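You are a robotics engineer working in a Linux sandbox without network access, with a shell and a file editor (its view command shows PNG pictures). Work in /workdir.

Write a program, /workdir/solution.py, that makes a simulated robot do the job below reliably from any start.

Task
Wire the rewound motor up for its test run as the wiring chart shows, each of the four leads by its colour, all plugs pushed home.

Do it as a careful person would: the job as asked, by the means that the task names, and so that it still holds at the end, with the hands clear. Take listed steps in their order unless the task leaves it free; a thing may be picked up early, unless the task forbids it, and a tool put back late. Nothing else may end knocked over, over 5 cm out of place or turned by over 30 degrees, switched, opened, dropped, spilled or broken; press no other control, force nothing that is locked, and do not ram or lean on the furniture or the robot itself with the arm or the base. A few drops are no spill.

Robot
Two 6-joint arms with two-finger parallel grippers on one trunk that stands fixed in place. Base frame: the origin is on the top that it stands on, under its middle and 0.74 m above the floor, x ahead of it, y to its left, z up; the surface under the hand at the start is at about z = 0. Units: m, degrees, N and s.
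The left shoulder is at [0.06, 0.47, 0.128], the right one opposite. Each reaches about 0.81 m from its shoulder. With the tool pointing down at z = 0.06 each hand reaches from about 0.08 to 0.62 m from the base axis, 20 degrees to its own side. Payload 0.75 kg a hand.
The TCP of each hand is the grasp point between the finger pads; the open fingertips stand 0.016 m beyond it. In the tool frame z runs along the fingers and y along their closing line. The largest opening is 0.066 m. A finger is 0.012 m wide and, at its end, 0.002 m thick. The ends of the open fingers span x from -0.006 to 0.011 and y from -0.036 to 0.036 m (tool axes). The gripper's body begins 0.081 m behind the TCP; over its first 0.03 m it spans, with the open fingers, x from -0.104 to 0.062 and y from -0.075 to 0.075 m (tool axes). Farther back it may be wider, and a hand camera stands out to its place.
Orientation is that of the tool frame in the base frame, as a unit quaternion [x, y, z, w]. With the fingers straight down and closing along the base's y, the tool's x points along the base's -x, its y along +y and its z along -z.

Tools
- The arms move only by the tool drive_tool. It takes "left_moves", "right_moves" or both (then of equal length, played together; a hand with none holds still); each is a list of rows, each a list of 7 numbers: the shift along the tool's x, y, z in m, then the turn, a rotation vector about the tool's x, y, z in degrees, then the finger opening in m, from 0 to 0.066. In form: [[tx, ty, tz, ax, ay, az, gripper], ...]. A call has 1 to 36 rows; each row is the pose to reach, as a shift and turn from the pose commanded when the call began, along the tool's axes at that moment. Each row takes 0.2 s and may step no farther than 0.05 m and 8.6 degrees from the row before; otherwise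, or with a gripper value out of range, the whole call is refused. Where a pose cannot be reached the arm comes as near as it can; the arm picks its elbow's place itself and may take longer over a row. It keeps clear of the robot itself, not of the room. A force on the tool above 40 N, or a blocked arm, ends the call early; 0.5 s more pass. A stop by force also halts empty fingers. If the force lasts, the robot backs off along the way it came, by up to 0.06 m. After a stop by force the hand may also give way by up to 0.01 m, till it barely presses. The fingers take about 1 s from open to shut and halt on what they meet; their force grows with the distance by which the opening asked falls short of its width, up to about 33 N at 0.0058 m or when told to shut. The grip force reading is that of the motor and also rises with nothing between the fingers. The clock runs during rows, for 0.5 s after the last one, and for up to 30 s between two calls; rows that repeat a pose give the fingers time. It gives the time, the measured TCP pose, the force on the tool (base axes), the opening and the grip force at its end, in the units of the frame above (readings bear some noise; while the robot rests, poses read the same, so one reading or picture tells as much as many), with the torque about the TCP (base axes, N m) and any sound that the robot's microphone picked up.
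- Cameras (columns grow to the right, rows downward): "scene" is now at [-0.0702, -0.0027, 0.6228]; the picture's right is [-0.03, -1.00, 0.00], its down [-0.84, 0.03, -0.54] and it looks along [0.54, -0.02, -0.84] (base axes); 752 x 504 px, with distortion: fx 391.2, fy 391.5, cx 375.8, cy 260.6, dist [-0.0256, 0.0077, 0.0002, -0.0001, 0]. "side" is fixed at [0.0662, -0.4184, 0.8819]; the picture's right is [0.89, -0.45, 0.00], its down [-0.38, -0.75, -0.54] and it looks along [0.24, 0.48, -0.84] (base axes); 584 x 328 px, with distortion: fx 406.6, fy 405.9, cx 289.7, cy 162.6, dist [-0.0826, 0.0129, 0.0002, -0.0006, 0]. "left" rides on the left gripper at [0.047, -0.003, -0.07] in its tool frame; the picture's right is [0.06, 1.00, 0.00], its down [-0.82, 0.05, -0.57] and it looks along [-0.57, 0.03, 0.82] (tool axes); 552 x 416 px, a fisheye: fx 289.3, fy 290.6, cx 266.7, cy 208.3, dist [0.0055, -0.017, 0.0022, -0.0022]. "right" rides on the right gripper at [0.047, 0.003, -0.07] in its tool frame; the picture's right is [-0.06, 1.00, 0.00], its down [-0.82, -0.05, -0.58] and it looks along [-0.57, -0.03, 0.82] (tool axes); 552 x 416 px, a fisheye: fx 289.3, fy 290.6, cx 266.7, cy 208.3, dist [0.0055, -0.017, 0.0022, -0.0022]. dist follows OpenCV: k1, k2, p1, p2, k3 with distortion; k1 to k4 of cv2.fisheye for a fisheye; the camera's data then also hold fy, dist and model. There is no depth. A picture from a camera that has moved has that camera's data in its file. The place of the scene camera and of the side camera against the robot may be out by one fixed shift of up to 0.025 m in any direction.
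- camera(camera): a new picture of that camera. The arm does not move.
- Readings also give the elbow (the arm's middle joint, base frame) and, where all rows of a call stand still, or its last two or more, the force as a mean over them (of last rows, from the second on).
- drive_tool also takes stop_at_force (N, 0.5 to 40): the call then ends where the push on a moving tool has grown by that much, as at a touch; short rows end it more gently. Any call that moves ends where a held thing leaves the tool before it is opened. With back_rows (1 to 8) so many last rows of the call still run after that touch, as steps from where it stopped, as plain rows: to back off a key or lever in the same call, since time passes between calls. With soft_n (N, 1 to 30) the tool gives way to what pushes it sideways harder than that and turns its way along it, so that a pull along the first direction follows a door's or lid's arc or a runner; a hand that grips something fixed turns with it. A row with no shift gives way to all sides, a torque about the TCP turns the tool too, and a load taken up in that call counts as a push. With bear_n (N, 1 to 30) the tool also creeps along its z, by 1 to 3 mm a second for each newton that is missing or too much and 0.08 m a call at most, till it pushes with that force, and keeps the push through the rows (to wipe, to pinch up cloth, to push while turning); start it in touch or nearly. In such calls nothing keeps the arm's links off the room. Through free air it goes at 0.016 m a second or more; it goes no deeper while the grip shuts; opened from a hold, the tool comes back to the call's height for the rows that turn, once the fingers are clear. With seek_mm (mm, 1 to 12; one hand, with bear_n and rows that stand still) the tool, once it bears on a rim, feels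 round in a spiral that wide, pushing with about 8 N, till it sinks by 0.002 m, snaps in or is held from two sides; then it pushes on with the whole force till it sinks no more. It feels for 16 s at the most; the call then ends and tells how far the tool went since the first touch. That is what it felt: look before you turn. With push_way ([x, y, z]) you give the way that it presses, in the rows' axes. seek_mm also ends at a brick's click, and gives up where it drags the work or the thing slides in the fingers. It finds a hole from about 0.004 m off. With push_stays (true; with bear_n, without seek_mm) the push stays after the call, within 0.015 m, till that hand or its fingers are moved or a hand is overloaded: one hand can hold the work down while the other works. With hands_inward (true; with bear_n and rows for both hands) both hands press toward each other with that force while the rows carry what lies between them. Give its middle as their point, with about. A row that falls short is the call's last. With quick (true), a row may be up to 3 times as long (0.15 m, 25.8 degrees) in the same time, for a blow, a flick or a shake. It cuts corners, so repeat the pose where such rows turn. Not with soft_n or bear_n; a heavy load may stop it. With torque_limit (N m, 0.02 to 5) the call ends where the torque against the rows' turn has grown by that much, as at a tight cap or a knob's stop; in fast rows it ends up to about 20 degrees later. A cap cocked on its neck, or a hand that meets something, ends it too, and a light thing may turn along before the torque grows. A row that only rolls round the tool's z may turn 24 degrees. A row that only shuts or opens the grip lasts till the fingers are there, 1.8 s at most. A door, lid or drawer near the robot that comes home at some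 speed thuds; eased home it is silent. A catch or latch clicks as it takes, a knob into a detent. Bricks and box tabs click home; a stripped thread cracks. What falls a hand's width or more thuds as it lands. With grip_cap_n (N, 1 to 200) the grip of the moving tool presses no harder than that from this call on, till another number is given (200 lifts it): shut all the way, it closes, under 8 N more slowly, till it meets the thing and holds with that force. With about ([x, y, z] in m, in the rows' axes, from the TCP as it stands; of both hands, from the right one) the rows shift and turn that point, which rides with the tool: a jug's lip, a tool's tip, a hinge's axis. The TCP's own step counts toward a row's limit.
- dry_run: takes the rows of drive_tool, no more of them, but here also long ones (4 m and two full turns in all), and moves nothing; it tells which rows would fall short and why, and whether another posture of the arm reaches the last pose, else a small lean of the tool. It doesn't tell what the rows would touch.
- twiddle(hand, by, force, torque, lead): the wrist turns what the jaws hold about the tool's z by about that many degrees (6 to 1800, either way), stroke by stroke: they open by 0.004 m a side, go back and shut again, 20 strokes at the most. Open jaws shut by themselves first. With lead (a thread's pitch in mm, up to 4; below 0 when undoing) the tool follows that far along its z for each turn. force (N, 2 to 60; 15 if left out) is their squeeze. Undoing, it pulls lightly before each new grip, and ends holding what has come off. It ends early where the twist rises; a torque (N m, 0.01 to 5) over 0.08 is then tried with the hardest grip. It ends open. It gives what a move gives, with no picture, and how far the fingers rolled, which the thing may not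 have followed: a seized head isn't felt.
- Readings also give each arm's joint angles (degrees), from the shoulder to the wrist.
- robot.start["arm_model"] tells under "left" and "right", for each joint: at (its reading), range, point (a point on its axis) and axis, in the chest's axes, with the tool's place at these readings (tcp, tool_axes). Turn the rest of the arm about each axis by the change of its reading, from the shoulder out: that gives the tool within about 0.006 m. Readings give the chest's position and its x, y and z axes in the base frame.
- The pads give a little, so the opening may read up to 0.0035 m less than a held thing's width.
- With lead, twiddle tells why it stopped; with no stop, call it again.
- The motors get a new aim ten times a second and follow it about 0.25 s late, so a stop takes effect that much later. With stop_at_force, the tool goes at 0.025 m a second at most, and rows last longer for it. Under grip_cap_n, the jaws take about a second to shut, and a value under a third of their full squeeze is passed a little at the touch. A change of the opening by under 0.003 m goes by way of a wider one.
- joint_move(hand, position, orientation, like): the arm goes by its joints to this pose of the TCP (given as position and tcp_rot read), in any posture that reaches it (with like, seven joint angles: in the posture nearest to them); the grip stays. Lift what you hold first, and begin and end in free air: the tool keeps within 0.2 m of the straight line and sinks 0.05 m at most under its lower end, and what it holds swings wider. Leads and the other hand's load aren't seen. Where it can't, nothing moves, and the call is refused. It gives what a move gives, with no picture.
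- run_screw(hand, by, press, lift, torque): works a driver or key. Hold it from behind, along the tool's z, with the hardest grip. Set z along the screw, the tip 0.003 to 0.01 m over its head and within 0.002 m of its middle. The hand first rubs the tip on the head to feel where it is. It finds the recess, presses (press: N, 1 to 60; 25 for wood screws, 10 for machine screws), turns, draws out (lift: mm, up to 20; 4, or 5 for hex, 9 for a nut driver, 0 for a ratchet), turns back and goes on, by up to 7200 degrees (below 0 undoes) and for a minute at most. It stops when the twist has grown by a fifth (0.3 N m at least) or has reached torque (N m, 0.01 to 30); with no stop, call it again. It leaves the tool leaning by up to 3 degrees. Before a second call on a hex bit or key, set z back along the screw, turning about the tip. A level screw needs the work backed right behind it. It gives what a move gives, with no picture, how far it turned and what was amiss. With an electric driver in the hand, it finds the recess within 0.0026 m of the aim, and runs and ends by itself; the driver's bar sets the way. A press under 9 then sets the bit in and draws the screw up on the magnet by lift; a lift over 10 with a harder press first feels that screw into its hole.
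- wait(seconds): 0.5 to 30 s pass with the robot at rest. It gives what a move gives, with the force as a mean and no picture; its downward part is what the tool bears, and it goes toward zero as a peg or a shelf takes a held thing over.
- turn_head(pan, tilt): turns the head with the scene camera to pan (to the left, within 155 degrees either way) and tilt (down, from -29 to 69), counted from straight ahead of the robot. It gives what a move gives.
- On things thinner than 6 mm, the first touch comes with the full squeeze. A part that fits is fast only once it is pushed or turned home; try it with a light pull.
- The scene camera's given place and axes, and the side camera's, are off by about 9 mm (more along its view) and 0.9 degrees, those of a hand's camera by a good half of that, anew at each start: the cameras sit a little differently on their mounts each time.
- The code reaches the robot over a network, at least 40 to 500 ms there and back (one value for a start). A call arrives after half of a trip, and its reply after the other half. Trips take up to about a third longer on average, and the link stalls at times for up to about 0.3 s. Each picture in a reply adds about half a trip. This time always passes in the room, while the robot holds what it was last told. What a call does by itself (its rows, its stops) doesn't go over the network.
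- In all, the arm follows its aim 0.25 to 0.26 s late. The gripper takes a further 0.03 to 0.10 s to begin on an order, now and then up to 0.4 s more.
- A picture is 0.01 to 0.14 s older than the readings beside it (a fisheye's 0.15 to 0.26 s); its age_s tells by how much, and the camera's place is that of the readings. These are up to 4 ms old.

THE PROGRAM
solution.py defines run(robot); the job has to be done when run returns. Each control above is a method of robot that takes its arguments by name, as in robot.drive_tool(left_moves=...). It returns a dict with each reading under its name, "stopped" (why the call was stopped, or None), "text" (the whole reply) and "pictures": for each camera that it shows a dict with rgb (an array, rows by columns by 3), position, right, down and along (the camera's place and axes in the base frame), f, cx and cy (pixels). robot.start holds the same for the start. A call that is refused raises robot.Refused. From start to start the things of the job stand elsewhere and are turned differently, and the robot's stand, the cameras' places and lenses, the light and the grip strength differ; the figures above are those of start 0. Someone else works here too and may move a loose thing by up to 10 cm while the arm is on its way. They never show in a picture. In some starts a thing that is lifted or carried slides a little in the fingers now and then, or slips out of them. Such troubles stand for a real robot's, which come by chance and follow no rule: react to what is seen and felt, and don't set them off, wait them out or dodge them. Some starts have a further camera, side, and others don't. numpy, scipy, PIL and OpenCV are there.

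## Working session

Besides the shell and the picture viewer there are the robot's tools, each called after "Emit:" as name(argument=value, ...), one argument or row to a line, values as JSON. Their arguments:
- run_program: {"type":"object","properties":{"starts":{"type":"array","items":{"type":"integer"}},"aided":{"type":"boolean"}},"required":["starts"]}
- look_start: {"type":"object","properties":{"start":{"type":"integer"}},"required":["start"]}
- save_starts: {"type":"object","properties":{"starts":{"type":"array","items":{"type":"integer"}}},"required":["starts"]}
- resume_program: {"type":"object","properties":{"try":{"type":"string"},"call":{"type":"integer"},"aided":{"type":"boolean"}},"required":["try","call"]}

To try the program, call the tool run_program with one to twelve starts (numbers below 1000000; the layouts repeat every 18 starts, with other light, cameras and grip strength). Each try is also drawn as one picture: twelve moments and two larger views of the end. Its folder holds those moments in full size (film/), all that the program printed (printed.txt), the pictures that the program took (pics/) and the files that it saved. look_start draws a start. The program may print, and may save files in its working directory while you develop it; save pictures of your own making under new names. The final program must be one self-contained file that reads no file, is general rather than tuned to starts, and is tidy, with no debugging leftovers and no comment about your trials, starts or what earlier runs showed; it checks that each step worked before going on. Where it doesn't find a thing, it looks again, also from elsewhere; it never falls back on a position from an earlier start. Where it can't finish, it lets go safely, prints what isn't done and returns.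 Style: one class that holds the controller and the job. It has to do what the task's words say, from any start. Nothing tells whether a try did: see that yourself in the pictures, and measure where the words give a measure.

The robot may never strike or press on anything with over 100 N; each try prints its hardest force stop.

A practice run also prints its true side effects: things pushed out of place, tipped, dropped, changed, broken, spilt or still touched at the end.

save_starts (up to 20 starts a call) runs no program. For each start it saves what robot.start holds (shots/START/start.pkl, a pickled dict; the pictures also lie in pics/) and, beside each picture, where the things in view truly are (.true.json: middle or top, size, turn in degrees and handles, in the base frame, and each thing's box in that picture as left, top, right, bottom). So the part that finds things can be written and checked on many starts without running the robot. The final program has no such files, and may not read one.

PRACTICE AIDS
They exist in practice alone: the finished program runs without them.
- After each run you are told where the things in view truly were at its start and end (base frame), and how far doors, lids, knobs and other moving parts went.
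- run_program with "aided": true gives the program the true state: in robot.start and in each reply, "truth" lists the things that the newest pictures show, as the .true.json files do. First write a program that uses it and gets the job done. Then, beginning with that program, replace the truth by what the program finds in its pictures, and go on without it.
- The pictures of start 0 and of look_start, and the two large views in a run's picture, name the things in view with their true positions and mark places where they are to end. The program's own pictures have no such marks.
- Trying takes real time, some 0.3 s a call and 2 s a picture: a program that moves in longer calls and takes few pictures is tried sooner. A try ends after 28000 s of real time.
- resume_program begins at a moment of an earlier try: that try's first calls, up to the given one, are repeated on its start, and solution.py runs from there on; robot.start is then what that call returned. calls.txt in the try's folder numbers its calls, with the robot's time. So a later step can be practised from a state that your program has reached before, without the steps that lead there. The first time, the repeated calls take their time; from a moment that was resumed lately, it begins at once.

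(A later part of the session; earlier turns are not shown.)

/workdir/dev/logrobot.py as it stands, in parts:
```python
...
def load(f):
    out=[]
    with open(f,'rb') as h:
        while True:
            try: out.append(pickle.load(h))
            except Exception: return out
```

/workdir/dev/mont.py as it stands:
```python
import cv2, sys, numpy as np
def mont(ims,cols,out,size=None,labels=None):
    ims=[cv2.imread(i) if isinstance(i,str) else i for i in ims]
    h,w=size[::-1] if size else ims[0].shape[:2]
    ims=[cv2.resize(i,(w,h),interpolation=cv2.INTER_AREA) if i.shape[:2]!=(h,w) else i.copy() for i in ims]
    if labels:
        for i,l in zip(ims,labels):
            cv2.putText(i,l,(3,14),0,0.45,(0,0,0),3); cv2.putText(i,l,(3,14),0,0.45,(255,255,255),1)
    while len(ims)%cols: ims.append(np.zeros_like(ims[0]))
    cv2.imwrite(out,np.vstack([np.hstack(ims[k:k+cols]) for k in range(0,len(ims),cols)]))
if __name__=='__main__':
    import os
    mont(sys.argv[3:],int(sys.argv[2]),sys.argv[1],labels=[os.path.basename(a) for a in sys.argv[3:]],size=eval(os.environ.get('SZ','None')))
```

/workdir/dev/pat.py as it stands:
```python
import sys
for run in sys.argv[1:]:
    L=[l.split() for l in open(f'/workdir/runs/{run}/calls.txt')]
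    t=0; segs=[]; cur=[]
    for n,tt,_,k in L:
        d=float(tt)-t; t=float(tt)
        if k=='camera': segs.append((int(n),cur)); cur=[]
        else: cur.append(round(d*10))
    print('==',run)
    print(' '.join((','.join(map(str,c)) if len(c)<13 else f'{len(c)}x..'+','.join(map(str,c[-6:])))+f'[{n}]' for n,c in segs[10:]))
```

```bash
cd /workdir && mkdir -p v && cat > /tmp/charts.py <<'E'
import pickle, json, glob, numpy as np, cv2
tiles=[]
for s in range(18):
    st=pickle.load(open(f'shots/{s}/start.pkl','rb'))
    im=np.asarray(st['pictures']['scene']['rgb']).astype(np.uint8)
    f=[g for g in glob.glob(f'shots/{s}/**/*scene*.true.json',recursive=True)][0]
    T=json.load(open(f))
    things=T if isinstance(T,list) else next(v for v in T.values() if isinstance(v,list))
    c=[t for t in things if 'chart' in json.dumps(t)][0]
    box=[v for k,v in c.items() if 'box' in k][0]
    l,t,r,b=[int(max(0,x)) for x in box]
    tile=cv2.resize(im[t:b,l:r],(400,230),interpolation=cv2.INTER_CUBIC)
    cv2.putText(tile,str(s),(3,222),0,0.6,(255,0,255),2)
    tiles.append(tile)
tiles+= [tiles[0]*0]*2
cv2.imwrite('v/charts.png',np.vstack([np.hstack(tiles[i:i+4]) for i in range(0,20,4)])[...,::-1])
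E
python3 /tmp/charts.py; grep -n "^class \|^def run\|open(\|print(\|import " solution.py; grep -n -i "start [0-9]\|trial\|debug\|todo\|truth\|layout\|earlier run" solution.py; sed -n '/^class /,$p' solution.py | tail -150
```

```text
8:from functools import lru_cache
9:from itertools import product
10:from types import SimpleNamespace as Record
12:import cv2
13:import numpy as np
14:from scipy.optimize import least_squares
15:from scipy.spatial.transform import Rotation
824:class Wiring:
1650:                print("All four leads are wired as the chart shows, and all plugs are home.")
1657:                    print(f"Not done: the {colour} lead is not home in {name} on the {box}.")
1660:def run(robot):

    def press_home(self, arm, socket):
        """Takes a new hold of a plug that may not be home, and pushes it again."""
        hold = self.take_hold(arm, socket)
        if hold:
            held, seat, short = hold
            self.push(arm, held, seat, min(short, 0.008))
            self.let_go(arm, 0.02, 0.04, 0.02)

    def unplug(self, arm, socket):
        """Pulls the plug out of a socket; gives how it lies in the hand, or None."""
        hold = self.take_hold(arm, socket)
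        if not hold:
            return None
        (held, seat, short), force = hold, 0
        for _ in range(20):
            miss, force = self.bear(arm, held, raised(seat, short + 0.002), force - 1.5, way=1)
            short += 0.002 + miss[2]
            if short > PIN or force < -25 or not self.holding(arm):
                break
        if short < PIN or not self.holding(arm):
            self.let_go(arm, 0.02, 0.04, 0.02)
            return None
        self.plugged.discard(socket)
        self.slide(arm, raised(seat, 0.05))
        return held

    def hoist(self, arm, held):
        """Lifts a lead by one plug till the other hangs free, and lands that on a free spot.

        Gives how the first plug then lies in the hand, or None.
        """
        self.last_seen[held.colour] = []
        start, blocks = stance_of(self.tool(arm)), self.obstacles()
        spots = self.free_spots(arm, held.colour)[:4]
        for height, spot, lean, swing in product((0.44, 0.39), spots, (35, 20, 50), (-15, -30, 0)):
            above = np.r_[spot.place[:2], height, arm.side * swing, lean, 0]
            landed = np.r_[(0.85 * above + 0.15 * start)[:2], 0.22, above[3], -10, 0]
            stances = [start, np.r_[start[:2], height, start[3], lean + 10, 0], above, landed]
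            way = self.trace(arm, stances, 2 * BARREL, blocks)
            if way:
                self.drive((arm, self.glide(arm, way, 0.015)))
                self.last_seen[held.colour] = [spot]
                self.tried.append(spot.place)
                return self.examine(arm, held)
        return held

    def reseat(self, arm, socket):
        """Takes a plug out, rakes the socket clear to the front with its pin, and puts it back."""
        held = self.unplug(arm, socket)
        if not held:
            return
        yaw, blocks = stance_of(self.tool(arm))[3], self.obstacles()
        low = raised(self.seat_stance(held, socket, yaw), PIN + 0.001)
        rake = [backed(low, distance, -drop) - [0, 0, 0, 0, hook, 0] for distance, drop, hook in (
            (-0.009, 0, -12), (0.03, 0, 10), (0.055, 0.003, 20), (0.08, 0.012, 28))]
        while len(rake) > 2 and self.room_in(arm, rake[-1], 2 * BARREL, blocks) < 0:
            rake.pop()
        self.slide(arm, raised(rake[0], 0.06), *rake, raised(rake[-1], 0.05), raised(low, 0.04),
                   pace=0.006)
        if not self.insert(arm, held, socket, yaw):
            self.lay_down(arm, held)

    def shortfall(self, arm, socket):
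        """How far short of home the plug in a socket shows to be; None if no view tells."""
        found = []
        for swing, height, lean in ((-15, 0.05, 42), (-35, 0.07, 28), (10, 0.06, 32), (0, 0.1, 15)):
            arm.grip = 0.03
            stance = np.r_[self.socket(*socket), arm.side * swing, lean, 0]
            if self.travel((arm, backed(stance, 0.05, height))):
                view = self.look(arm)
                short = standing_plug(view, socket[1], self.socket(*socket))
                found += [] if short is None else [short]
            if len(found) == 2 or min(found, default=1) < HOME:
                break
        return min(found, default=None)

    def secure(self, arm, socket):
        """Makes sure that the plug in a socket is home; False if it isn't in the end.

        One that stands short is pressed again. If that doesn't help, a cable may be caught under
        it, so it is put in afresh. One that is hidden counts as home once it has been pressed.
        """
        for pressed in (False, True, False, True, False):
            if socket not in self.plugged:
                return False
            short = self.shortfall(arm, socket)
            if pressed if short is None else short < HOME:
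                return True
            if pressed:
                self.reseat(arm, socket)
            else:
                self.press_home(arm, socket)
        return False

    # ---------------------------------------------------------------------------------- the job

    def wire(self, arm, colour):
        """Gets both plugs of a lead into their sockets."""
        sockets = [(box, colour) for box in CHART[colour]]
        self.tried = []
        for _ in range(10):
            free = [socket for socket in sockets if socket not in self.plugged]
            if not free:
                return
            socket = free[0]
            grasp = self.search(arm, socket)
            if grasp:
                held = self.pick(arm, grasp, socket)
            elif len(free) == 1:
                held, socket = self.unplug(arm, sockets[socket == sockets[0]]), sockets[0]
                held = held and self.hoist(arm, held)
            else:
                return
            if held and not self.plug_in(arm, held, socket):
                self.lay_down(arm, held)
            self.secure(arm, socket)

    def inspect(self):
        """Goes over all plugs; gives the sockets in which they are home."""
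        home = set()
        for arm in reversed(self.arms):
            home |= {socket for socket in sorted(self.plugged)
                     if socket[1] in LEADS[arm.name] and self.secure(arm, socket)}
            self.stand_back(arm)
        return home

    def work(self):
        """Wires all leads and inspects them, going over the job again while anything is amiss."""
        home = set()
        for _ in range(4 if self.survey() else 0):
            for arm, other in (self.arms, reversed(self.arms)):
                self.stand_back(other)
                for colour in LEADS[arm.name]:
                    self.wire(arm, colour)
            self.first_round, pops = False, self.sounds.count("pop")
            home = self.inspect()
            if len(home) == 2 * len(CHART) and self.sounds.count("pop") == pops:
                print("All four leads are wired as the chart shows, and all plugs are home.")
                return
        for arm in self.arms:
            self.stand_back(arm)
        for colour, sockets in CHART.items():
            for box, name in sockets.items():
                if (box, colour) not in home:
                    print(f"Not done: the {colour} lead is not home in {name} on the {box}.")


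def run(robot):
    Wiring(robot).work()
```

View /workdir/v/charts.png

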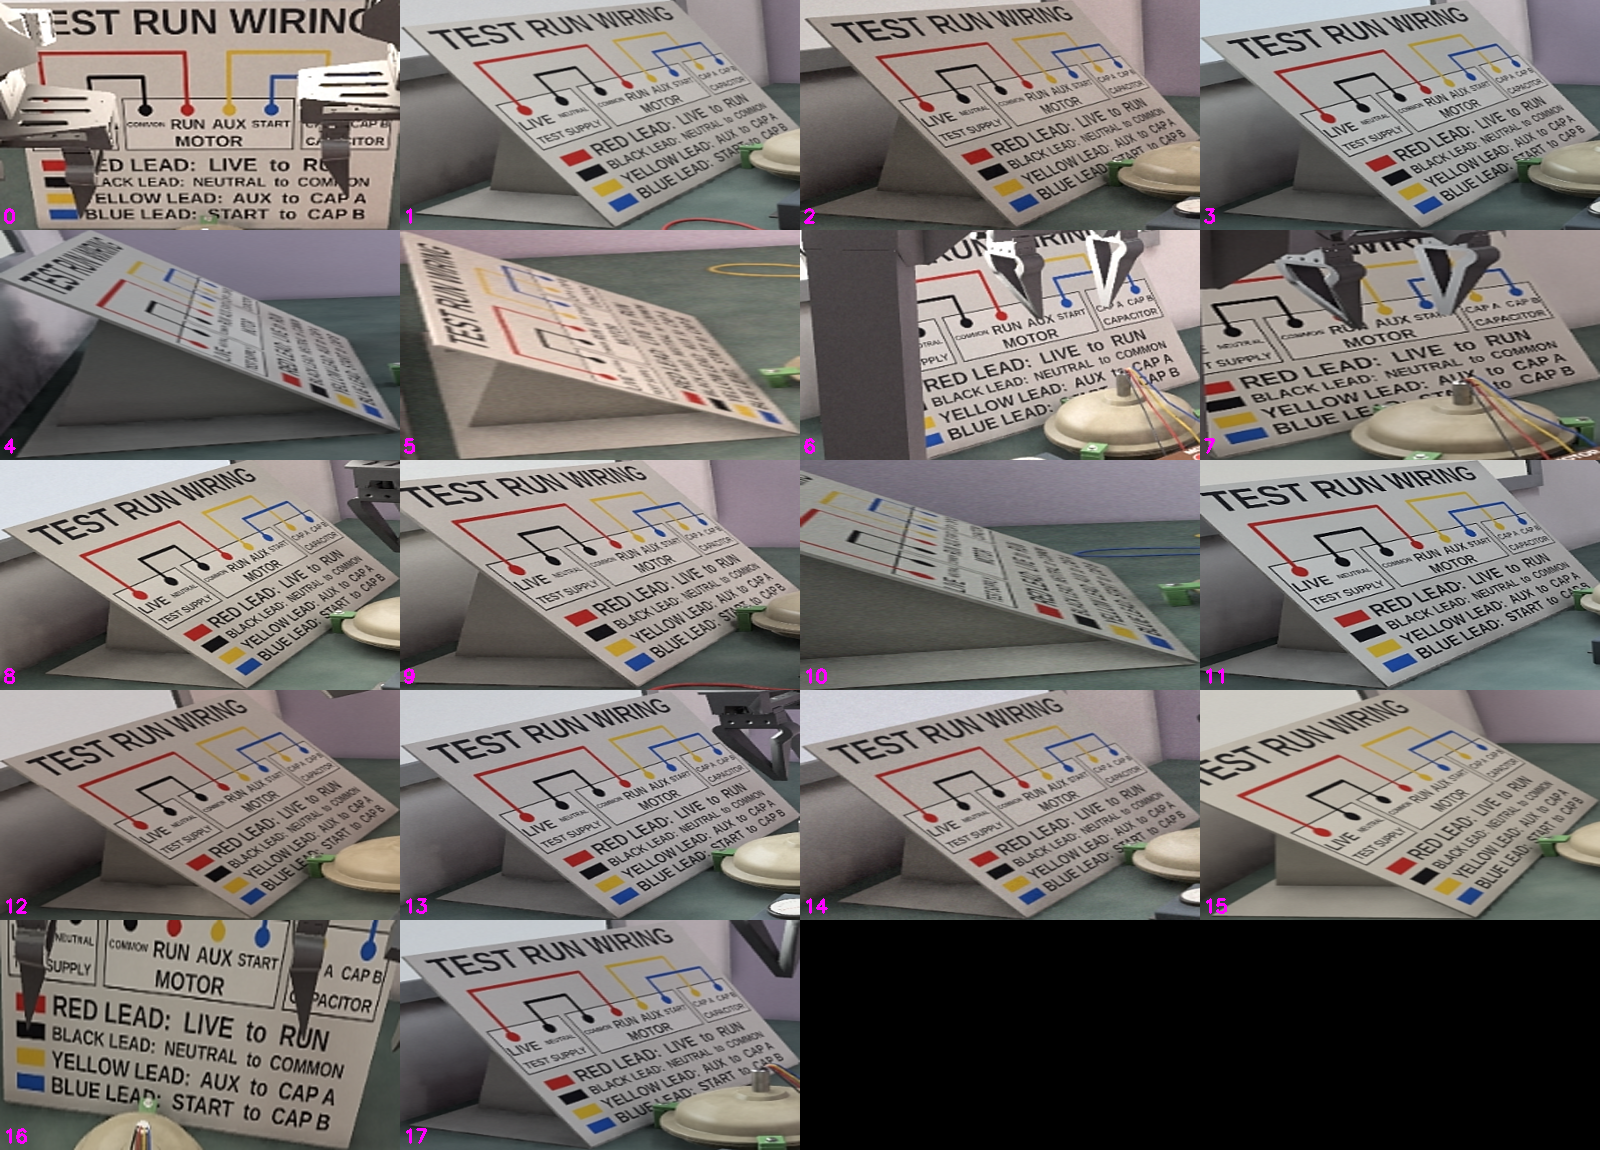

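View /workdir/runs/046_start99007/film.png

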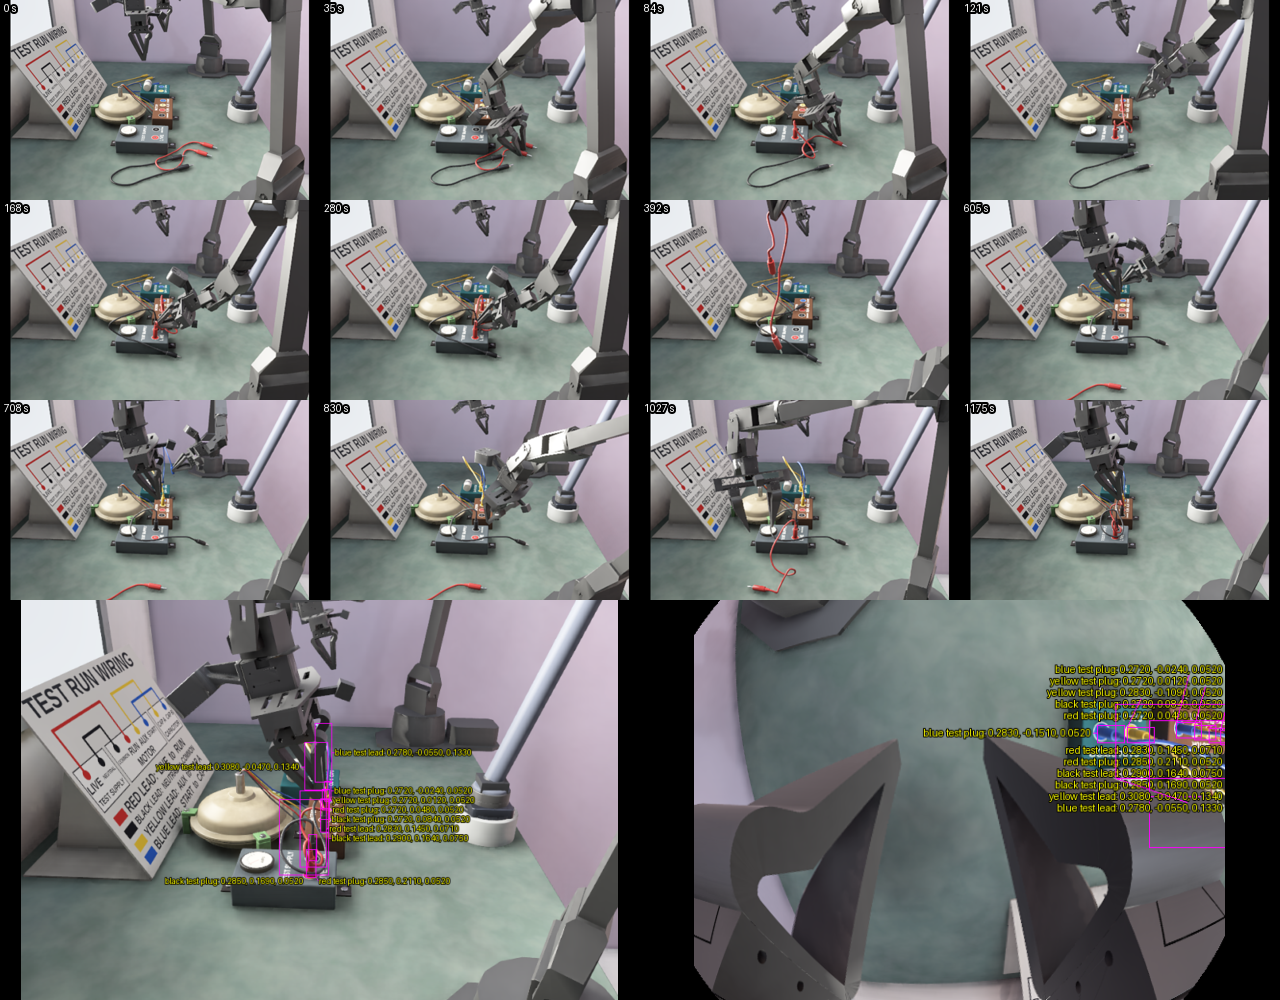

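```bash
cd /workdir && python3 dev/pat.py 046_start99007; for r in runs/046_* runs/047_*; do echo -n "$(basename $r):$(wc -l < $r/calls.txt) "; done
```

```text
== 046_start99007
11,29[21] 32[23] 15[25] 15,8,12,10,8,10,14[33] 60,26[36] 20[38] 21x..10,10,10,10,16,22[60] 56[62] 34[64] 18[66] 12,12,10,8,10,14[73] 60,22[76] 20[78] 19x..10,10,10,10,16,11[98] 58,8[101] 30[103] 15[105] 12,9,12,10,8,8,8,10,14[115] 59,13[118] 19[120] 21x..10,10,11,10,16,18[142] 58[144] 68,54,24[148] 69,54,29[152] 31[154] 38[156] 60[158] 30[160] 39[162] 56[164] 30[166] 38[168] 60[170] 29[172] 22[174] 34[176] 37[178] 31[180] 41[182] 65,16[185] 14x..10,10,11,10,16,14[200] 30[202] 33[204] 24[206] 35[208] 17x..10,10,10,10,16,19[226] 29[228] 34[230] 25[232] 43[234] 32[236] 24[238] 35[240] 44[242] 30[244] 42[246] 64,16[249] 15x..57,55,30,10,18,14[265] 37[267] 22[269] 17,10,12,10,10,8,8,10,14[279] 29,12,10,18,39[285] 30[287] 16[289] 12,13,10,8,8,10,14[297] 59,18[300] 21[302] 24x..10,10,10,10,16,29[327] 57[329] 31[331] 36[333] 42[335] 41[337] 54[339] 60,16[342] 15x..10,10,15,57,54,26[358] 60,10[361] 19[363] 21x..10,10,10,10,16,18[385] 56,12[388] 50[390] 14[392] 11,8,12,12,8,8,8,10,14[402] 60,35[405] 20[407] 20x..11,10,10,10,16,16[428] 58[430] 61,20[433] 15[435] 18,8,13,8,10,8,8,10,14[445] 61,50[448] 20[450] 16x..10,10,12,10,16,22[467] 43[469] 46[471] 15[473] 15,8,12,10,10,10,14[481] 60,22[484] 19[486] 20x..10,10,10,10,16,31[507] 56[509] 68,40[512] 17[514] 12,12,10,8,8,10,14[522] 61,54,10[526] 20[528] 17x..10,11,10,10,16,16[546] 19[548] 13[550] 17[552] 15[554] 37,31[557] 32[559] 27[561] 17[563] 27[565] 20,8,12,12,16,19[572] 13[574] 27[576] 35[578] 24[580] 34[582] 20,7,9,11,13,16,54,12,9,20[593] 35[595] 19[597] 15,12,10,8,10,14[604] 59,26[607] 20[609] 21x..10,11,10,11,16,21[631] 56,10[634] 47[636] 40[638]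 43[640] 31[642] 27[644] 39[646] 40[648] 31[650] 48[652] 63,17[655] 15x..10,11,15,57,55,22[671] 62,10[674] 19[676] 22x..10,10,10,14,17,20[699] 56[701] 72,54,52[705] 14[707] 11,8,12,10,8,10,14[715] 61,54,56,26[720] 19[722] 18x..10,10,10,10,16,19[741] 57[743] 30[745] 16[747] 13,12,10,8,10,14[754] 60,11[757] 19[759] 19x..10,10,10,10,16,19[779] 55,50[782] 13[784] 16[786] 15[788] 37,50[791] 13[793] 18[795] 29[797] 30[799]
046_start99000:534 046_start99001:487 046_start99002:450 046_start99003:408 046_start99004:376 046_start99005:363 046_start99006:388 046_start99007:800 046_start99008:380 046_start99009:381 046_start99010:449 046_start99011:469 047_start412345:367 047_start523457:467 047_start634571:400 047_start745681:346 047_start77779:398 047_start856793:361 047_start99012:394 047_start99013:416 047_start99014:393 047_start99015:354 047_start99016:398 047_start99017:479 
```

```bash
cd /workdir && cat dev/upics.py; sed -n '140,146p;183,186p;246,290p' runs/046_start99007/calls.txt | awk '{printf "%s@%s:%s ", $1,$2,substr($4,1,3)}'; SZ="(414,312)" python3 dev/upics.py v/a.png 4 046_start99007 118 120 144 148 152 185 202 210 228 246 249 265 267 269 279 285
```

```text
import sys,glob,os; sys.path.insert(0,'/workdir/dev')
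from mont import mont
ims=[];lab=[]
for a in sys.argv[3:]:
    if '_' in a:
        run=a; cams=[int(l.split()[0]) for l in open(f'/workdir/runs/{run}/calls.txt') if 'camera' in l]
        P=sorted((p for p in glob.glob(f'/workdir/runs/{run}/pics/*.png') if not os.path.basename(p).startswith('000_')),key=lambda p:int(os.path.basename(p).split('_')[0])); assert len(P)==len(cams),(len(P),len(cams)); continue
    ims.append(P[cams.index(int(a))]); lab.append(f'{run} {a}')
mont(ims,int(sys.argv[2]),sys.argv[1],labels=lab,size=eval(os.environ.get('SZ','None')))
140@172.1:dri 141@173.9:dri 142@174.0:cam 143@179.8:dri 144@179.8:cam 145@186.6:dri 146@192.0:dri 183@275.5:dri 184@277.1:dri 185@277.2:cam 186@279.6:dri 246@361.4:cam 247@367.8:dri 248@369.4:dri 249@369.6:cam 250@372.1:dri 251@372.9:dri 252@374.2:dri 253@375.2:dri 254@376.2:dri 255@377.2:dri 256@378.2:dri 257@379.2:dri 258@380.6:dri 259@386.3:dri 260@391.8:dri 261@394.8:dri 262@395.8:dri 263@397.6:dri 264@399.0:dri 265@399.1:cam 266@402.8:dri 267@402.9:cam 268@405.1:dri 269@405.2:cam 270@406.9:dri 271@407.9:dri 272@409.1:dri 273@410.1:dri 274@411.1:dri 275@411.9:dri 276@412.7:dri 277@413.7:dri 278@415.1:dri 279@415.2:cam 280@418.1:dri 281@419.3:dri 282@420.3:dri 283@422.1:dri 284@426.0:dri 285@426.1:cam 286@429.1:dri 287@429.2:cam 288@430.8:dri 289@430.9:cam 290@432.1:dri Traceback (most recent call last):
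  File "/workdir/dev/upics.py", line 8, in <module>
    ims.append(P[cams.index(int(a))]); lab.append(f'{run} {a}')
                 ~~~~~~~~~~^^^^^^^^
ValueError: 210 is not in list
```

View /workdir/v/a.png

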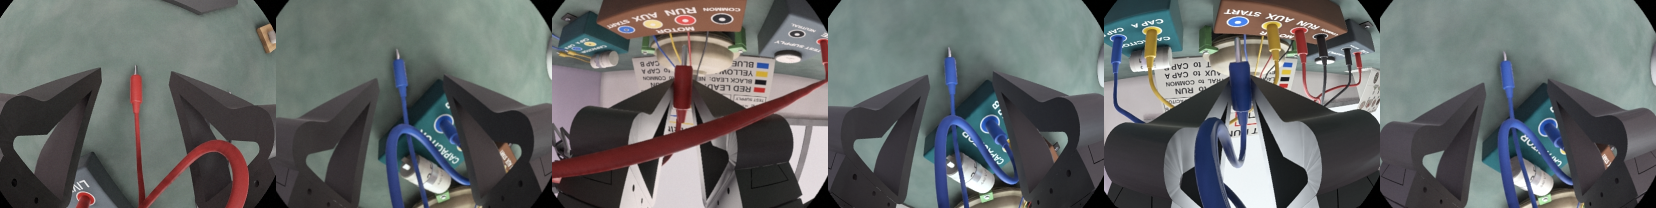

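View /workdir/runs/046_start99007/film/06_392s.png

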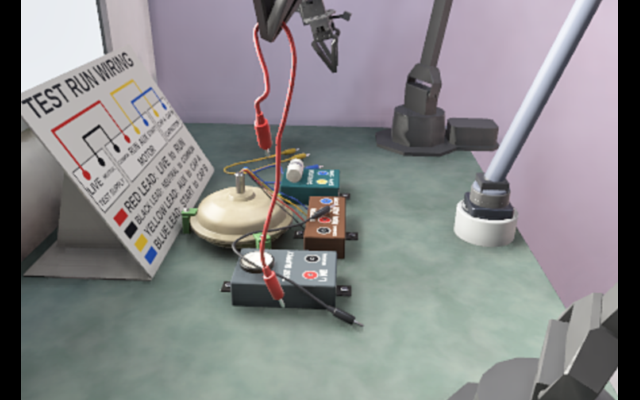

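```bash
cd /workdir && SZ="(414,312)" python3 dev/upics.py v/b.png 4 046_start99007 118 120 142 144 148 152 154 156 162 172 176 185 200 202 249 265
```

```text
(no output)
```

View /workdir/v/b.png

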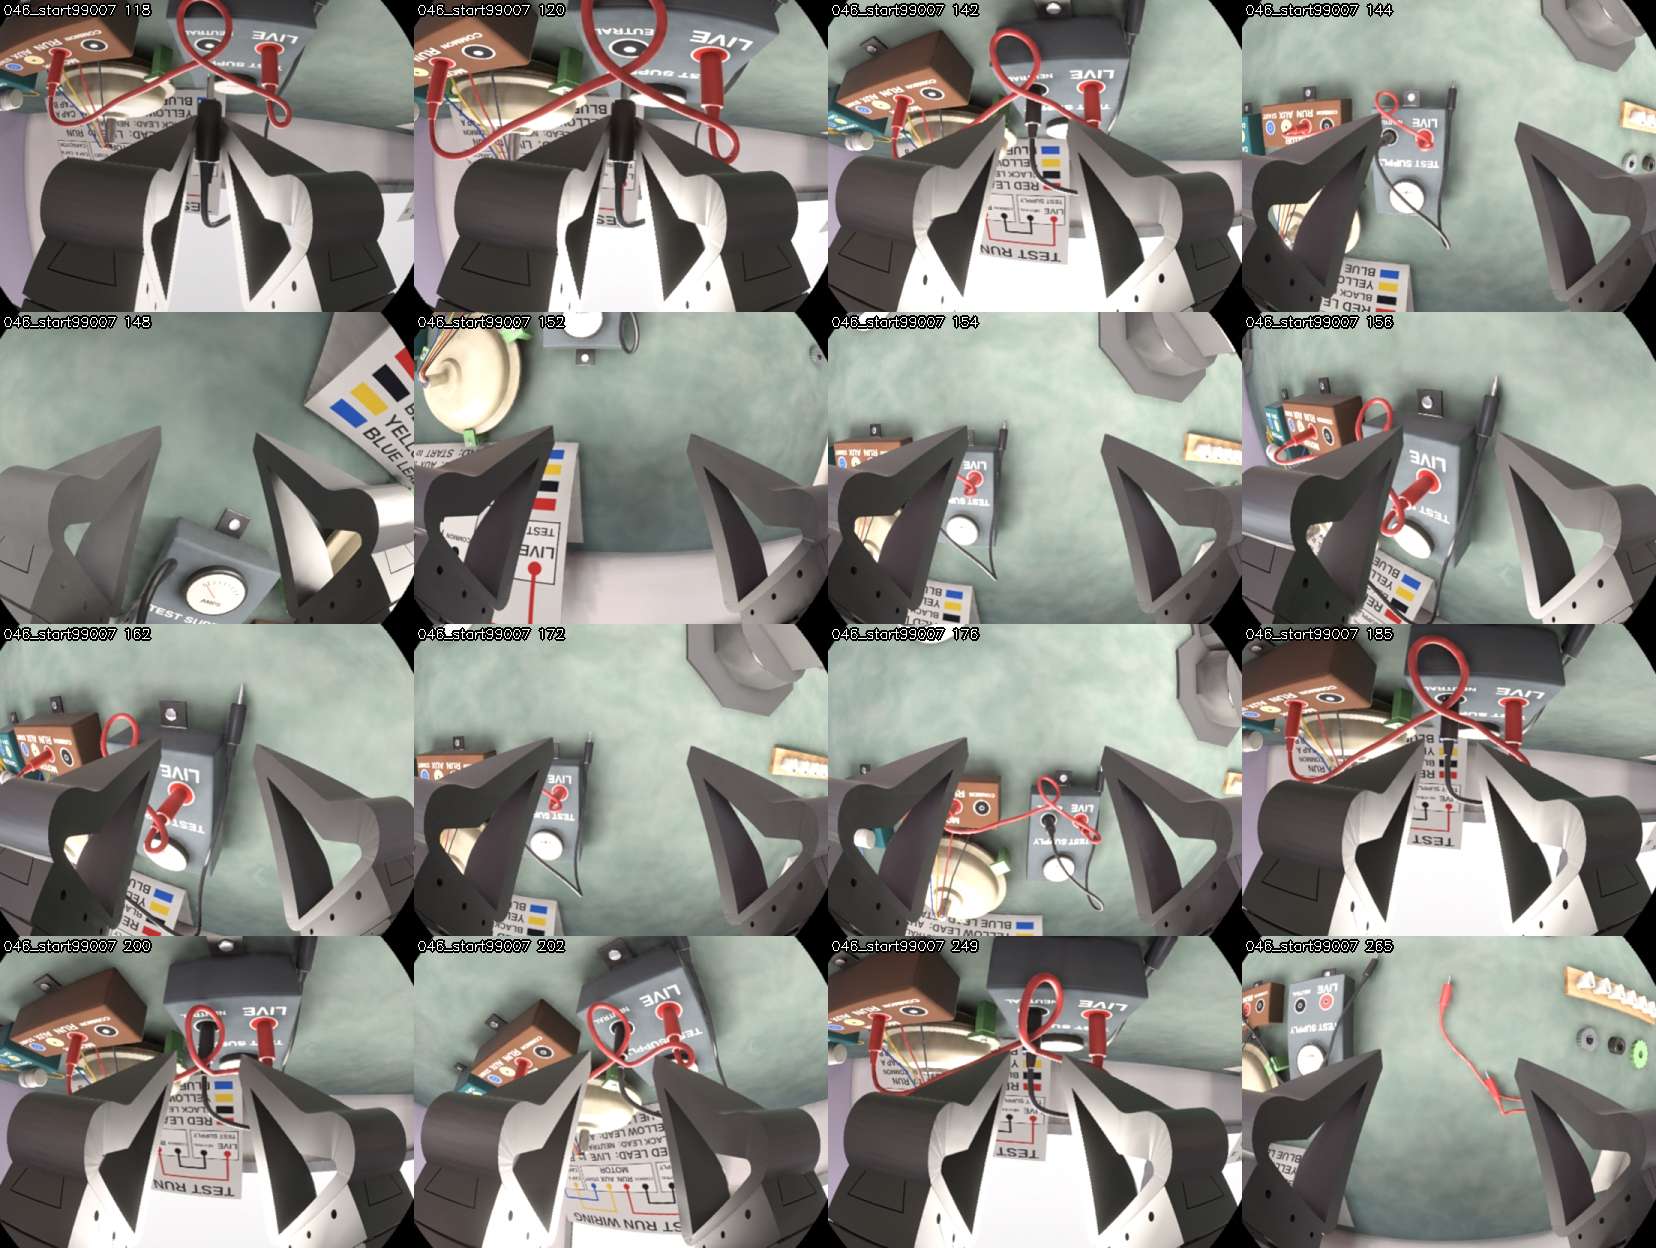

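```bash
cd /workdir && sed -n '1,/def press_home/p' src/f_job.py
```

```text
    # ---------------------------------------------------------------------------- finding plugs

    def lying_plugs(self, view, colour, middle, reach):
        """The plugs of that colour which a picture shows on the bench within reach of a place."""
        steps = np.arange(-reach, reach, 0.001)
        hidden = np.maximum(view.fingers, block_mask(view, self.fixtures(), BARREL))
        found = find_plugs(view, colour, grid(middle[0] + steps, middle[1] + steps, BARREL), hidden)
        plugs = []
        for plug in (fit_lying(view, guess) for guess in found[:4]):
            known = any(np.linalg.norm((seen.place - plug.place)[:2]) < 0.012
                        and unit(seen.axis[:2]) @ unit(plug.axis[:2]) > 0.93
                        for seen in self.last_seen[colour])
            if plug.score + min(plug.agree.mean(), 0.93) > (0.9 if known else 1.38):
                plugs.append(plug)
        return plugs

    def scan(self, arm, middle, reach):
        """Looks for the loose plugs on this arm's side within reach of a place."""
        view = self.look(arm)
        self.in_sight = [plug for colour in LEADS[arm.name]
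                         for plug in self.lying_plugs(view, colour, middle, reach)]
        for colour in LEADS[arm.name]:
            plugs = [plug for plug in self.in_sight if plug.colour == colour]
            if len(plugs) >= len(self.last_seen[colour]):
                self.last_seen[colour] = plugs

    def search(self, arm, socket):
        """Looks from one place after another for a grasp on a plug for that socket."""
        places = [plug.place for plug in self.last_seen[socket[1]][:1]]
        places += [np.array([x, arm.side * y, 0]) for x, y in (
            (0.18, 0.29), (0.3, 0.34), (0.15, 0.15), (0.42, 0.33), (0.2, 0.41), (0.13, 0.03))]
        for place in places:
            arm.grip = OPEN
            if any(self.travel((arm, self.lookout(arm, place, 0.29, lean, 0.12)))
                   for lean in (-20, -8)):
                self.scan(arm, place + [0.04, 0, 0], 0.25)
                grasp = self.choose_grasp(arm, socket)
                if grasp:
                    return grasp
        return None

    def held_plug(self, arm, held, fresh=False):
        """Looks how the plug lies in the fingers; None if it isn't seen there."""
        view = self.look(arm)
        view = Record(**{**vars(view), "pose": arm.mount})
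        if not fresh:
            return find_slide(view, held, 0.0001, 6)
        seen = find_slide(view, held, 0.0004, 4)
        return seen and find_swing(view, seen)

    # ------------------------------------------------------------------------- planning a grasp

    def room_in(self, arm, stance, opening, blocks):
        """The clearance of an arm in a stance, reached from its resting posture."""
        q = EASY
        for part in np.linspace(self.rest(arm), stance, 5):
            q = self.solve(arm, pose_of(part), q)
            if q is None or q[4] < 0.2:
                return -1
        return self.clearance(arm, q, opening, blocks)

    def over(self, arm, plug, lean, tilt=0):
        """The stance that has a loose plug between the pads, the hand leaning over its cable."""
        yaw = (bearing(-plug.axis) + arm.side * 45 + 180) % 360 - 180 - arm.side * 45
        return np.r_[plug.place - 0.001 * plug.axis - 0.0005 * UP, yaw, dip_of(plug) - lean, tilt]

    def tries(self, place):
        return sum(np.linalg.norm(tried - place) < 0.015 for tried in self.tried)

    def plan_grasp(self, arm, plug, socket):
        """The best way to take a plug up for that socket, or None."""
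        blocks = self.obstacles() + [plug_block(near) for near in self.in_sight if near is not plug]
        options = [(abs(lean - 35) + 2 * abs(tilt) + 8 * (opening < 0.024), lean, tilt, opening)
                   for lean in (35, 30, 25, 20, 15, 0) for tilt in (0, 10, -10, 20, -20, 30, -30)
                   for opening in (0.026, 0.018)]
        for cost, lean, tilt, opening in sorted(options):
            stance = self.over(arm, plug, lean, tilt)
            if self.room_in(arm, clear_of_bench(stance, opening), opening, blocks) > 0.0005:
                cost += 500 * np.linalg.norm(plug.place - self.socket(*socket))
                return Record(plug=plug, stance=stance, opening=opening,
                              cost=cost + 30 * self.tries(plug.place))
        return None

    def choose_grasp(self, arm, socket):
        """The best grasp on a plug in sight that belongs in that socket, or None."""
        grasps = [self.plan_grasp(arm, plug, socket) for plug in self.in_sight
                  if plug.colour == socket[1] and self.tries(plug.place) < 3
                  and not (self.first_round and crowded(plug, self.in_sight))]
        return min(filter(None, grasps), key=lambda grasp: grasp.cost, default=None)

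    def free_spots(self, arm, colour):
        """Plugs as they could be laid down, the best first: within the lead's reach, not yet
        tried, and with room for the hand whichever way the cable then swings them."""
        box = self.box_pose(next(iter(CHART[colour])))[:3, 3]
        anchors = [self.socket(*socket) for socket in self.plugged if socket[1] == colour]
        blocks = self.obstacles() + [plug_block(plug, 0.15)
                                     for plugs in self.last_seen.values() for plug in plugs]
        spots = []
        for ahead, aside in ((0.03, 0.18), (-0.04, 0.17), (-0.1, 0.13), (-0.14, 0.08),
                             (0.05, 0.14), (0.02, 0.22), (-0.13, 0), (-0.12, -0.06)):
            place = box + [ahead, arm.side * aside, BARREL - BOX_TOP]
            stretch = max([0.21] + [np.linalg.norm(anchor - place) for anchor in anchors])
            ways = [Record(colour=colour, place=place, axis=-heading(arm.side * yaw))
                    for yaw in (-30, 0, -70, 30, -110)]
            roomy = [way for way in ways
                     if self.room_in(arm, self.over(arm, way, 20), 0.03, blocks) > 0]
            spots.append((roomy or ways)[0])
            spots[-1].score = len(roomy) - 50 * stretch - 2 * self.tries(place) - 9 * (not roomy)
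        return sorted(spots, key=lambda spot: -spot.score)

    # --------------------------------------------------------------- picking up and laying down

    def holding(self, arm):
        return arm.grip == 0 and self.opening(arm) > 0.008

    def pick(self, arm, grasp, socket):
        """Closes in on a plug, looking on the way, and lifts it; gives how it lies in the hand."""
        for height, opening, reach in ((0.06, 0.045, 0.13), (0.02, None, 0.07), (0.02, None, 0.07)):
            arm.grip, place, stance = opening or grasp.opening, grasp.plug.place, grasp.stance
            if not self.travel((arm, raised(stance, height))):
                self.tried.append(place)
                return None
            self.scan(arm, place, reach)
            grasp = self.choose_grasp(arm, socket)
            if not grasp:
                self.tried.append(place)
                return None
            if not opening and all(abs(grasp.stance - stance) < [0.01] * 3 + [18] * 3):
                break
        plug = grasp.plug
        self.tried.append(plug.place)
        if not self.pinch(arm, grasp):
            self.let_go(arm, 0.02, 0, 0.04)
            return None
        # Fingertips that meet the bench early show that it lies higher than it seemed to.
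        early = self.height_over(arm, clear_of_bench(grasp.stance, 2 * BARREL)) - 0.001
        to_tool = inverse(self.tool(arm))
        place = carry(to_tool, plug.place + np.clip(early, 0, 0.002) * UP)
        held = Record(colour=plug.colour, place=place * [1, 0, 1],
                      axis=unit(to_tool[:3, :3] @ plug.axis * [1, 0, 1]))
        self.last_seen[plug.colour] = [other for other in self.last_seen[plug.colour]
                                       if np.linalg.norm(other.place - plug.place) > 0.012]
        self.slide(arm, raised(grasp.stance, 0.035))
        return self.examine(arm, held)

    def examine(self, arm, held):
        """How a lifted plug lies in the hand; one that isn't held well is laid down again."""
        seen = self.holding(arm) and self.held_plug(arm, held, fresh=True)
        if seen and held_firmly(seen):
            return seen
        self.lay_down(arm, seen or held)
        return None

    def pinch(self, arm, grasp):
        """Lowers the fingers to the bench on both sides of a plug and shuts them on it."""
        arm.grip = grasp.opening
        if not self.travel((arm, raised(grasp.stance, 0.016))):
            return False
        self.settle(arm, pose_of(raised(grasp.stance, 0.015)), GRIP, [0.0012, 0.0012, 0.004], 4)
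        wide, low = (clear_of_bench(grasp.stance, opening) for opening in (arm.grip, 2 * BARREL))
        self.slide(arm, raised(wide, 0.002), pace=0.005)
        self.ease_off(arm)
        if self.height_over(arm, wide) > 0.007:
            return False
        self.set_grip(arm, 0.015)
        for _ in range(3):
            self.slide(arm, raised(low, max(0, self.height_over(arm, low) - 0.0022)), free=False)
            if self.ease_off(arm) or self.height_over(arm, low) < 0.001:
                break
        return (self.set_grip(arm, 0) or self.set_grip(arm, 0)) and self.holding(arm)

    def height_over(self, arm, stance):
        return stance_of(self.tool(arm))[2] - stance[2]

    def ease_off(self, arm):
        """Takes the load off fingertips that bear on something; False if they bear on nothing."""
        bears = self.reply[arm.name + "_force"][2] > TOUCH
        if bears:
            self.play((arm, [arm.q + arm.droop]))
        return bears

    def let_go(self, arm, opening, distance, height):
        """Opens the fingers and draws the hand back and up."""
        self.set_grip(arm, opening) or self.set_grip(arm, opening)
        self.slide(arm, backed(stance_of(self.tool(arm)), distance, height))

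    def lay_down(self, arm, held):
        """Lays a plug that is still in the hand on a free spot of the bench."""
        if self.holding(arm):
            spot = self.free_spots(arm, held.colour)[0]
            stance = self.over(arm, spot, np.clip(90 - lean_of(held), 0, 30))
            if self.travel((arm, raised(stance, 0.03))):
                self.slide(arm, raised(stance, 0.005), free=False)
            self.last_seen[held.colour].insert(0, spot)
        self.let_go(arm, 0.026, 0, 0.05)

    # ------------------------------------------------------------------------ putting a plug in

    def seat_stance(self, held, socket, yaw):
        """The stance in which a held plug is upright and home in a socket."""
        lean = min(lean_of(held), 77)
        reach = attitude(yaw, lean) @ (tip_of(held) - GRIP)
        return np.r_[self.socket(*socket) - PIN * UP - reach, yaw, lean, 0]

    def plan_seat(self, arm, held, socket):
        """The yaw that leaves the hand most room at a socket, or None if there is none."""
        best, most = None, -0.002
        blocks = self.obstacles()
        for swing in (-8, 0, -16, -20, -24, 10, -32, -40, 20, 30):
            yaw = bearing(self.box_pose(socket[0])[:3, 0]) + arm.side * swing
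            seat = self.seat_stance(held, socket, yaw)
            room = min(self.room_in(arm, raised(seat, 0.003), 0.019, blocks),
                       self.room_in(arm, hovering(seat), 0.019, blocks) - 0.003)
            if room > most + 0.0002:
                best, most = yaw, room
            if most > 0.003:
                break
        return best

    def bear(self, arm, held, stance, force, way=-1):
        """Moves a held plug a step down (or up), with the joints loaded to press it straight down.

        Gives how far its tip is then off that stance, and the force that is left on it.
        """
        q = self.solve(arm, pose_of(stance))
        q = arm.q if q is None else q
        pose, jacobian, _ = chain(arm, q)
        levers = jacobian.T @ np.r_[UP, np.cross(pose[:3, :3] @ tip_of(held), UP)]
        ways = np.clip(np.linalg.solve(jacobian, np.r_[way * UP, 0, 0, 0]) / 0.3, -1, 1)
        self.play((arm, [q + arm.droop + arm.slack * ways - force * levers / STIFFNESS] * 2))
        miss = carry(self.tool(arm), tip_of(held)) - carry(pose_of(stance), tip_of(held))
        return miss, force + miss[2] / (levers @ (levers / STIFFNESS))

    def push(self, arm, held, seat, short):
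        """Presses a held plug down from so far short of its seat till it snaps home or sticks.

        False if it hasn't got well into the hole.
        """
        snaps, force = self.sounds.count("snap"), 0
        aim = raised(seat, short)
        for _ in range(35):
            miss, force = self.bear(arm, held, aim, force + (0.6 if short > PIN else 1.5))
            short = aim[2] + miss[2] - seat[2]
            if short > PIN - 0.001:
                aim[:2] -= 0.7 * (aim[:2] + miss[:2] - seat[:2])
            aim[2] += miss[2] - 0.0007
            if self.sounds.count("snap") > snaps:
                self.bear(arm, held, aim, max(force + 3, 9))
                short = 0
                break
            limit = 7.5 if short > PIN - 0.004 else 18
            if force > limit or short < -0.005 or not self.holding(arm):
                break
        if short > 0.6 * PIN:
            return False
        self.bear(arm, held, aim, 1)
        return True

    def enter(self, arm, held, socket, yaw):
        """Feels for the hole with a held plug, which may be swung more than it seems to be."""
        flat = np.clip(0.2 * (lean_of(held) - 58), -1, 2)   # a flat view makes the pin seem farther
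        for swing in (0, -4, 4, 0, -8, 8):
            guess = slipped(held, 0, swing + flat)
            seat = self.seat_stance(guess, socket, yaw)
            self.slide(arm, raised(seat, PIN + 0.007))
            if not self.holding(arm):
                return False
            if self.push(arm, guess, seat, PIN + 0.005):
                return True
            self.slide(arm, raised(seat, PIN + 0.012), free=False)
        return False

    def plug_in(self, arm, held, socket):
        """Carries a held plug to its socket and pushes it in; False if it didn't go in."""
        yaw = self.plan_seat(arm, held, socket)
        if yaw is None:
            return False
        if not self.travel((arm, hovering(self.seat_stance(held, socket, yaw)))):
            return False
        return self.insert(arm, self.held_plug(arm, held) or held, socket, yaw)

    def insert(self, arm, held, socket, yaw):
        """Takes a last look from just above the socket, pushes the plug in and lets it go."""
        self.slide(arm, raised(self.seat_stance(held, socket, yaw), PIN + 0.014))
        held = self.held_plug(arm, held) or held
        if not (held_firmly(held) and self.enter(arm, held, socket, yaw)):
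            return False
        self.plugged.add(socket)
        self.let_go(arm, 0.02, 0.04, 0.02)
        return True

    # ------------------------------------------------------------------------ plugs that are in

    def take_hold(self, arm, socket):
        """Grips the plug that stands in a socket: how it is held, its seat, and how far short."""
        axis = turn(np.radians(55) * SIDEWAYS) @ UP
        held = Record(colour=socket[1], place=GRIP + 0.001 * axis, axis=axis)
        yaw, arm.grip = self.plan_seat(arm, held, socket) or 0, 0.024
        if not self.travel((arm, backed(self.seat_stance(held, socket, yaw), 0.04, 0.025))):
            return None
        view = self.look(arm)
        short = standing_plug(view, socket[1], self.socket(*socket)) or 0
        seat = self.seat_stance(held, socket, yaw)
        self.slide(arm, backed(seat, 0.016, short + 0.005), raised(seat, short))
        self.settle(arm, pose_of(raised(seat, short)), GRIP, [0.001] * 3, 3)
        self.set_grip(arm, 0)
        if self.holding(arm):
            return held, seat, short
        self.plugged.discard(socket)
        self.let_go(arm, 0.02, 0.04, 0.02)
        return None

    def press_home(self, arm, socket):
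```

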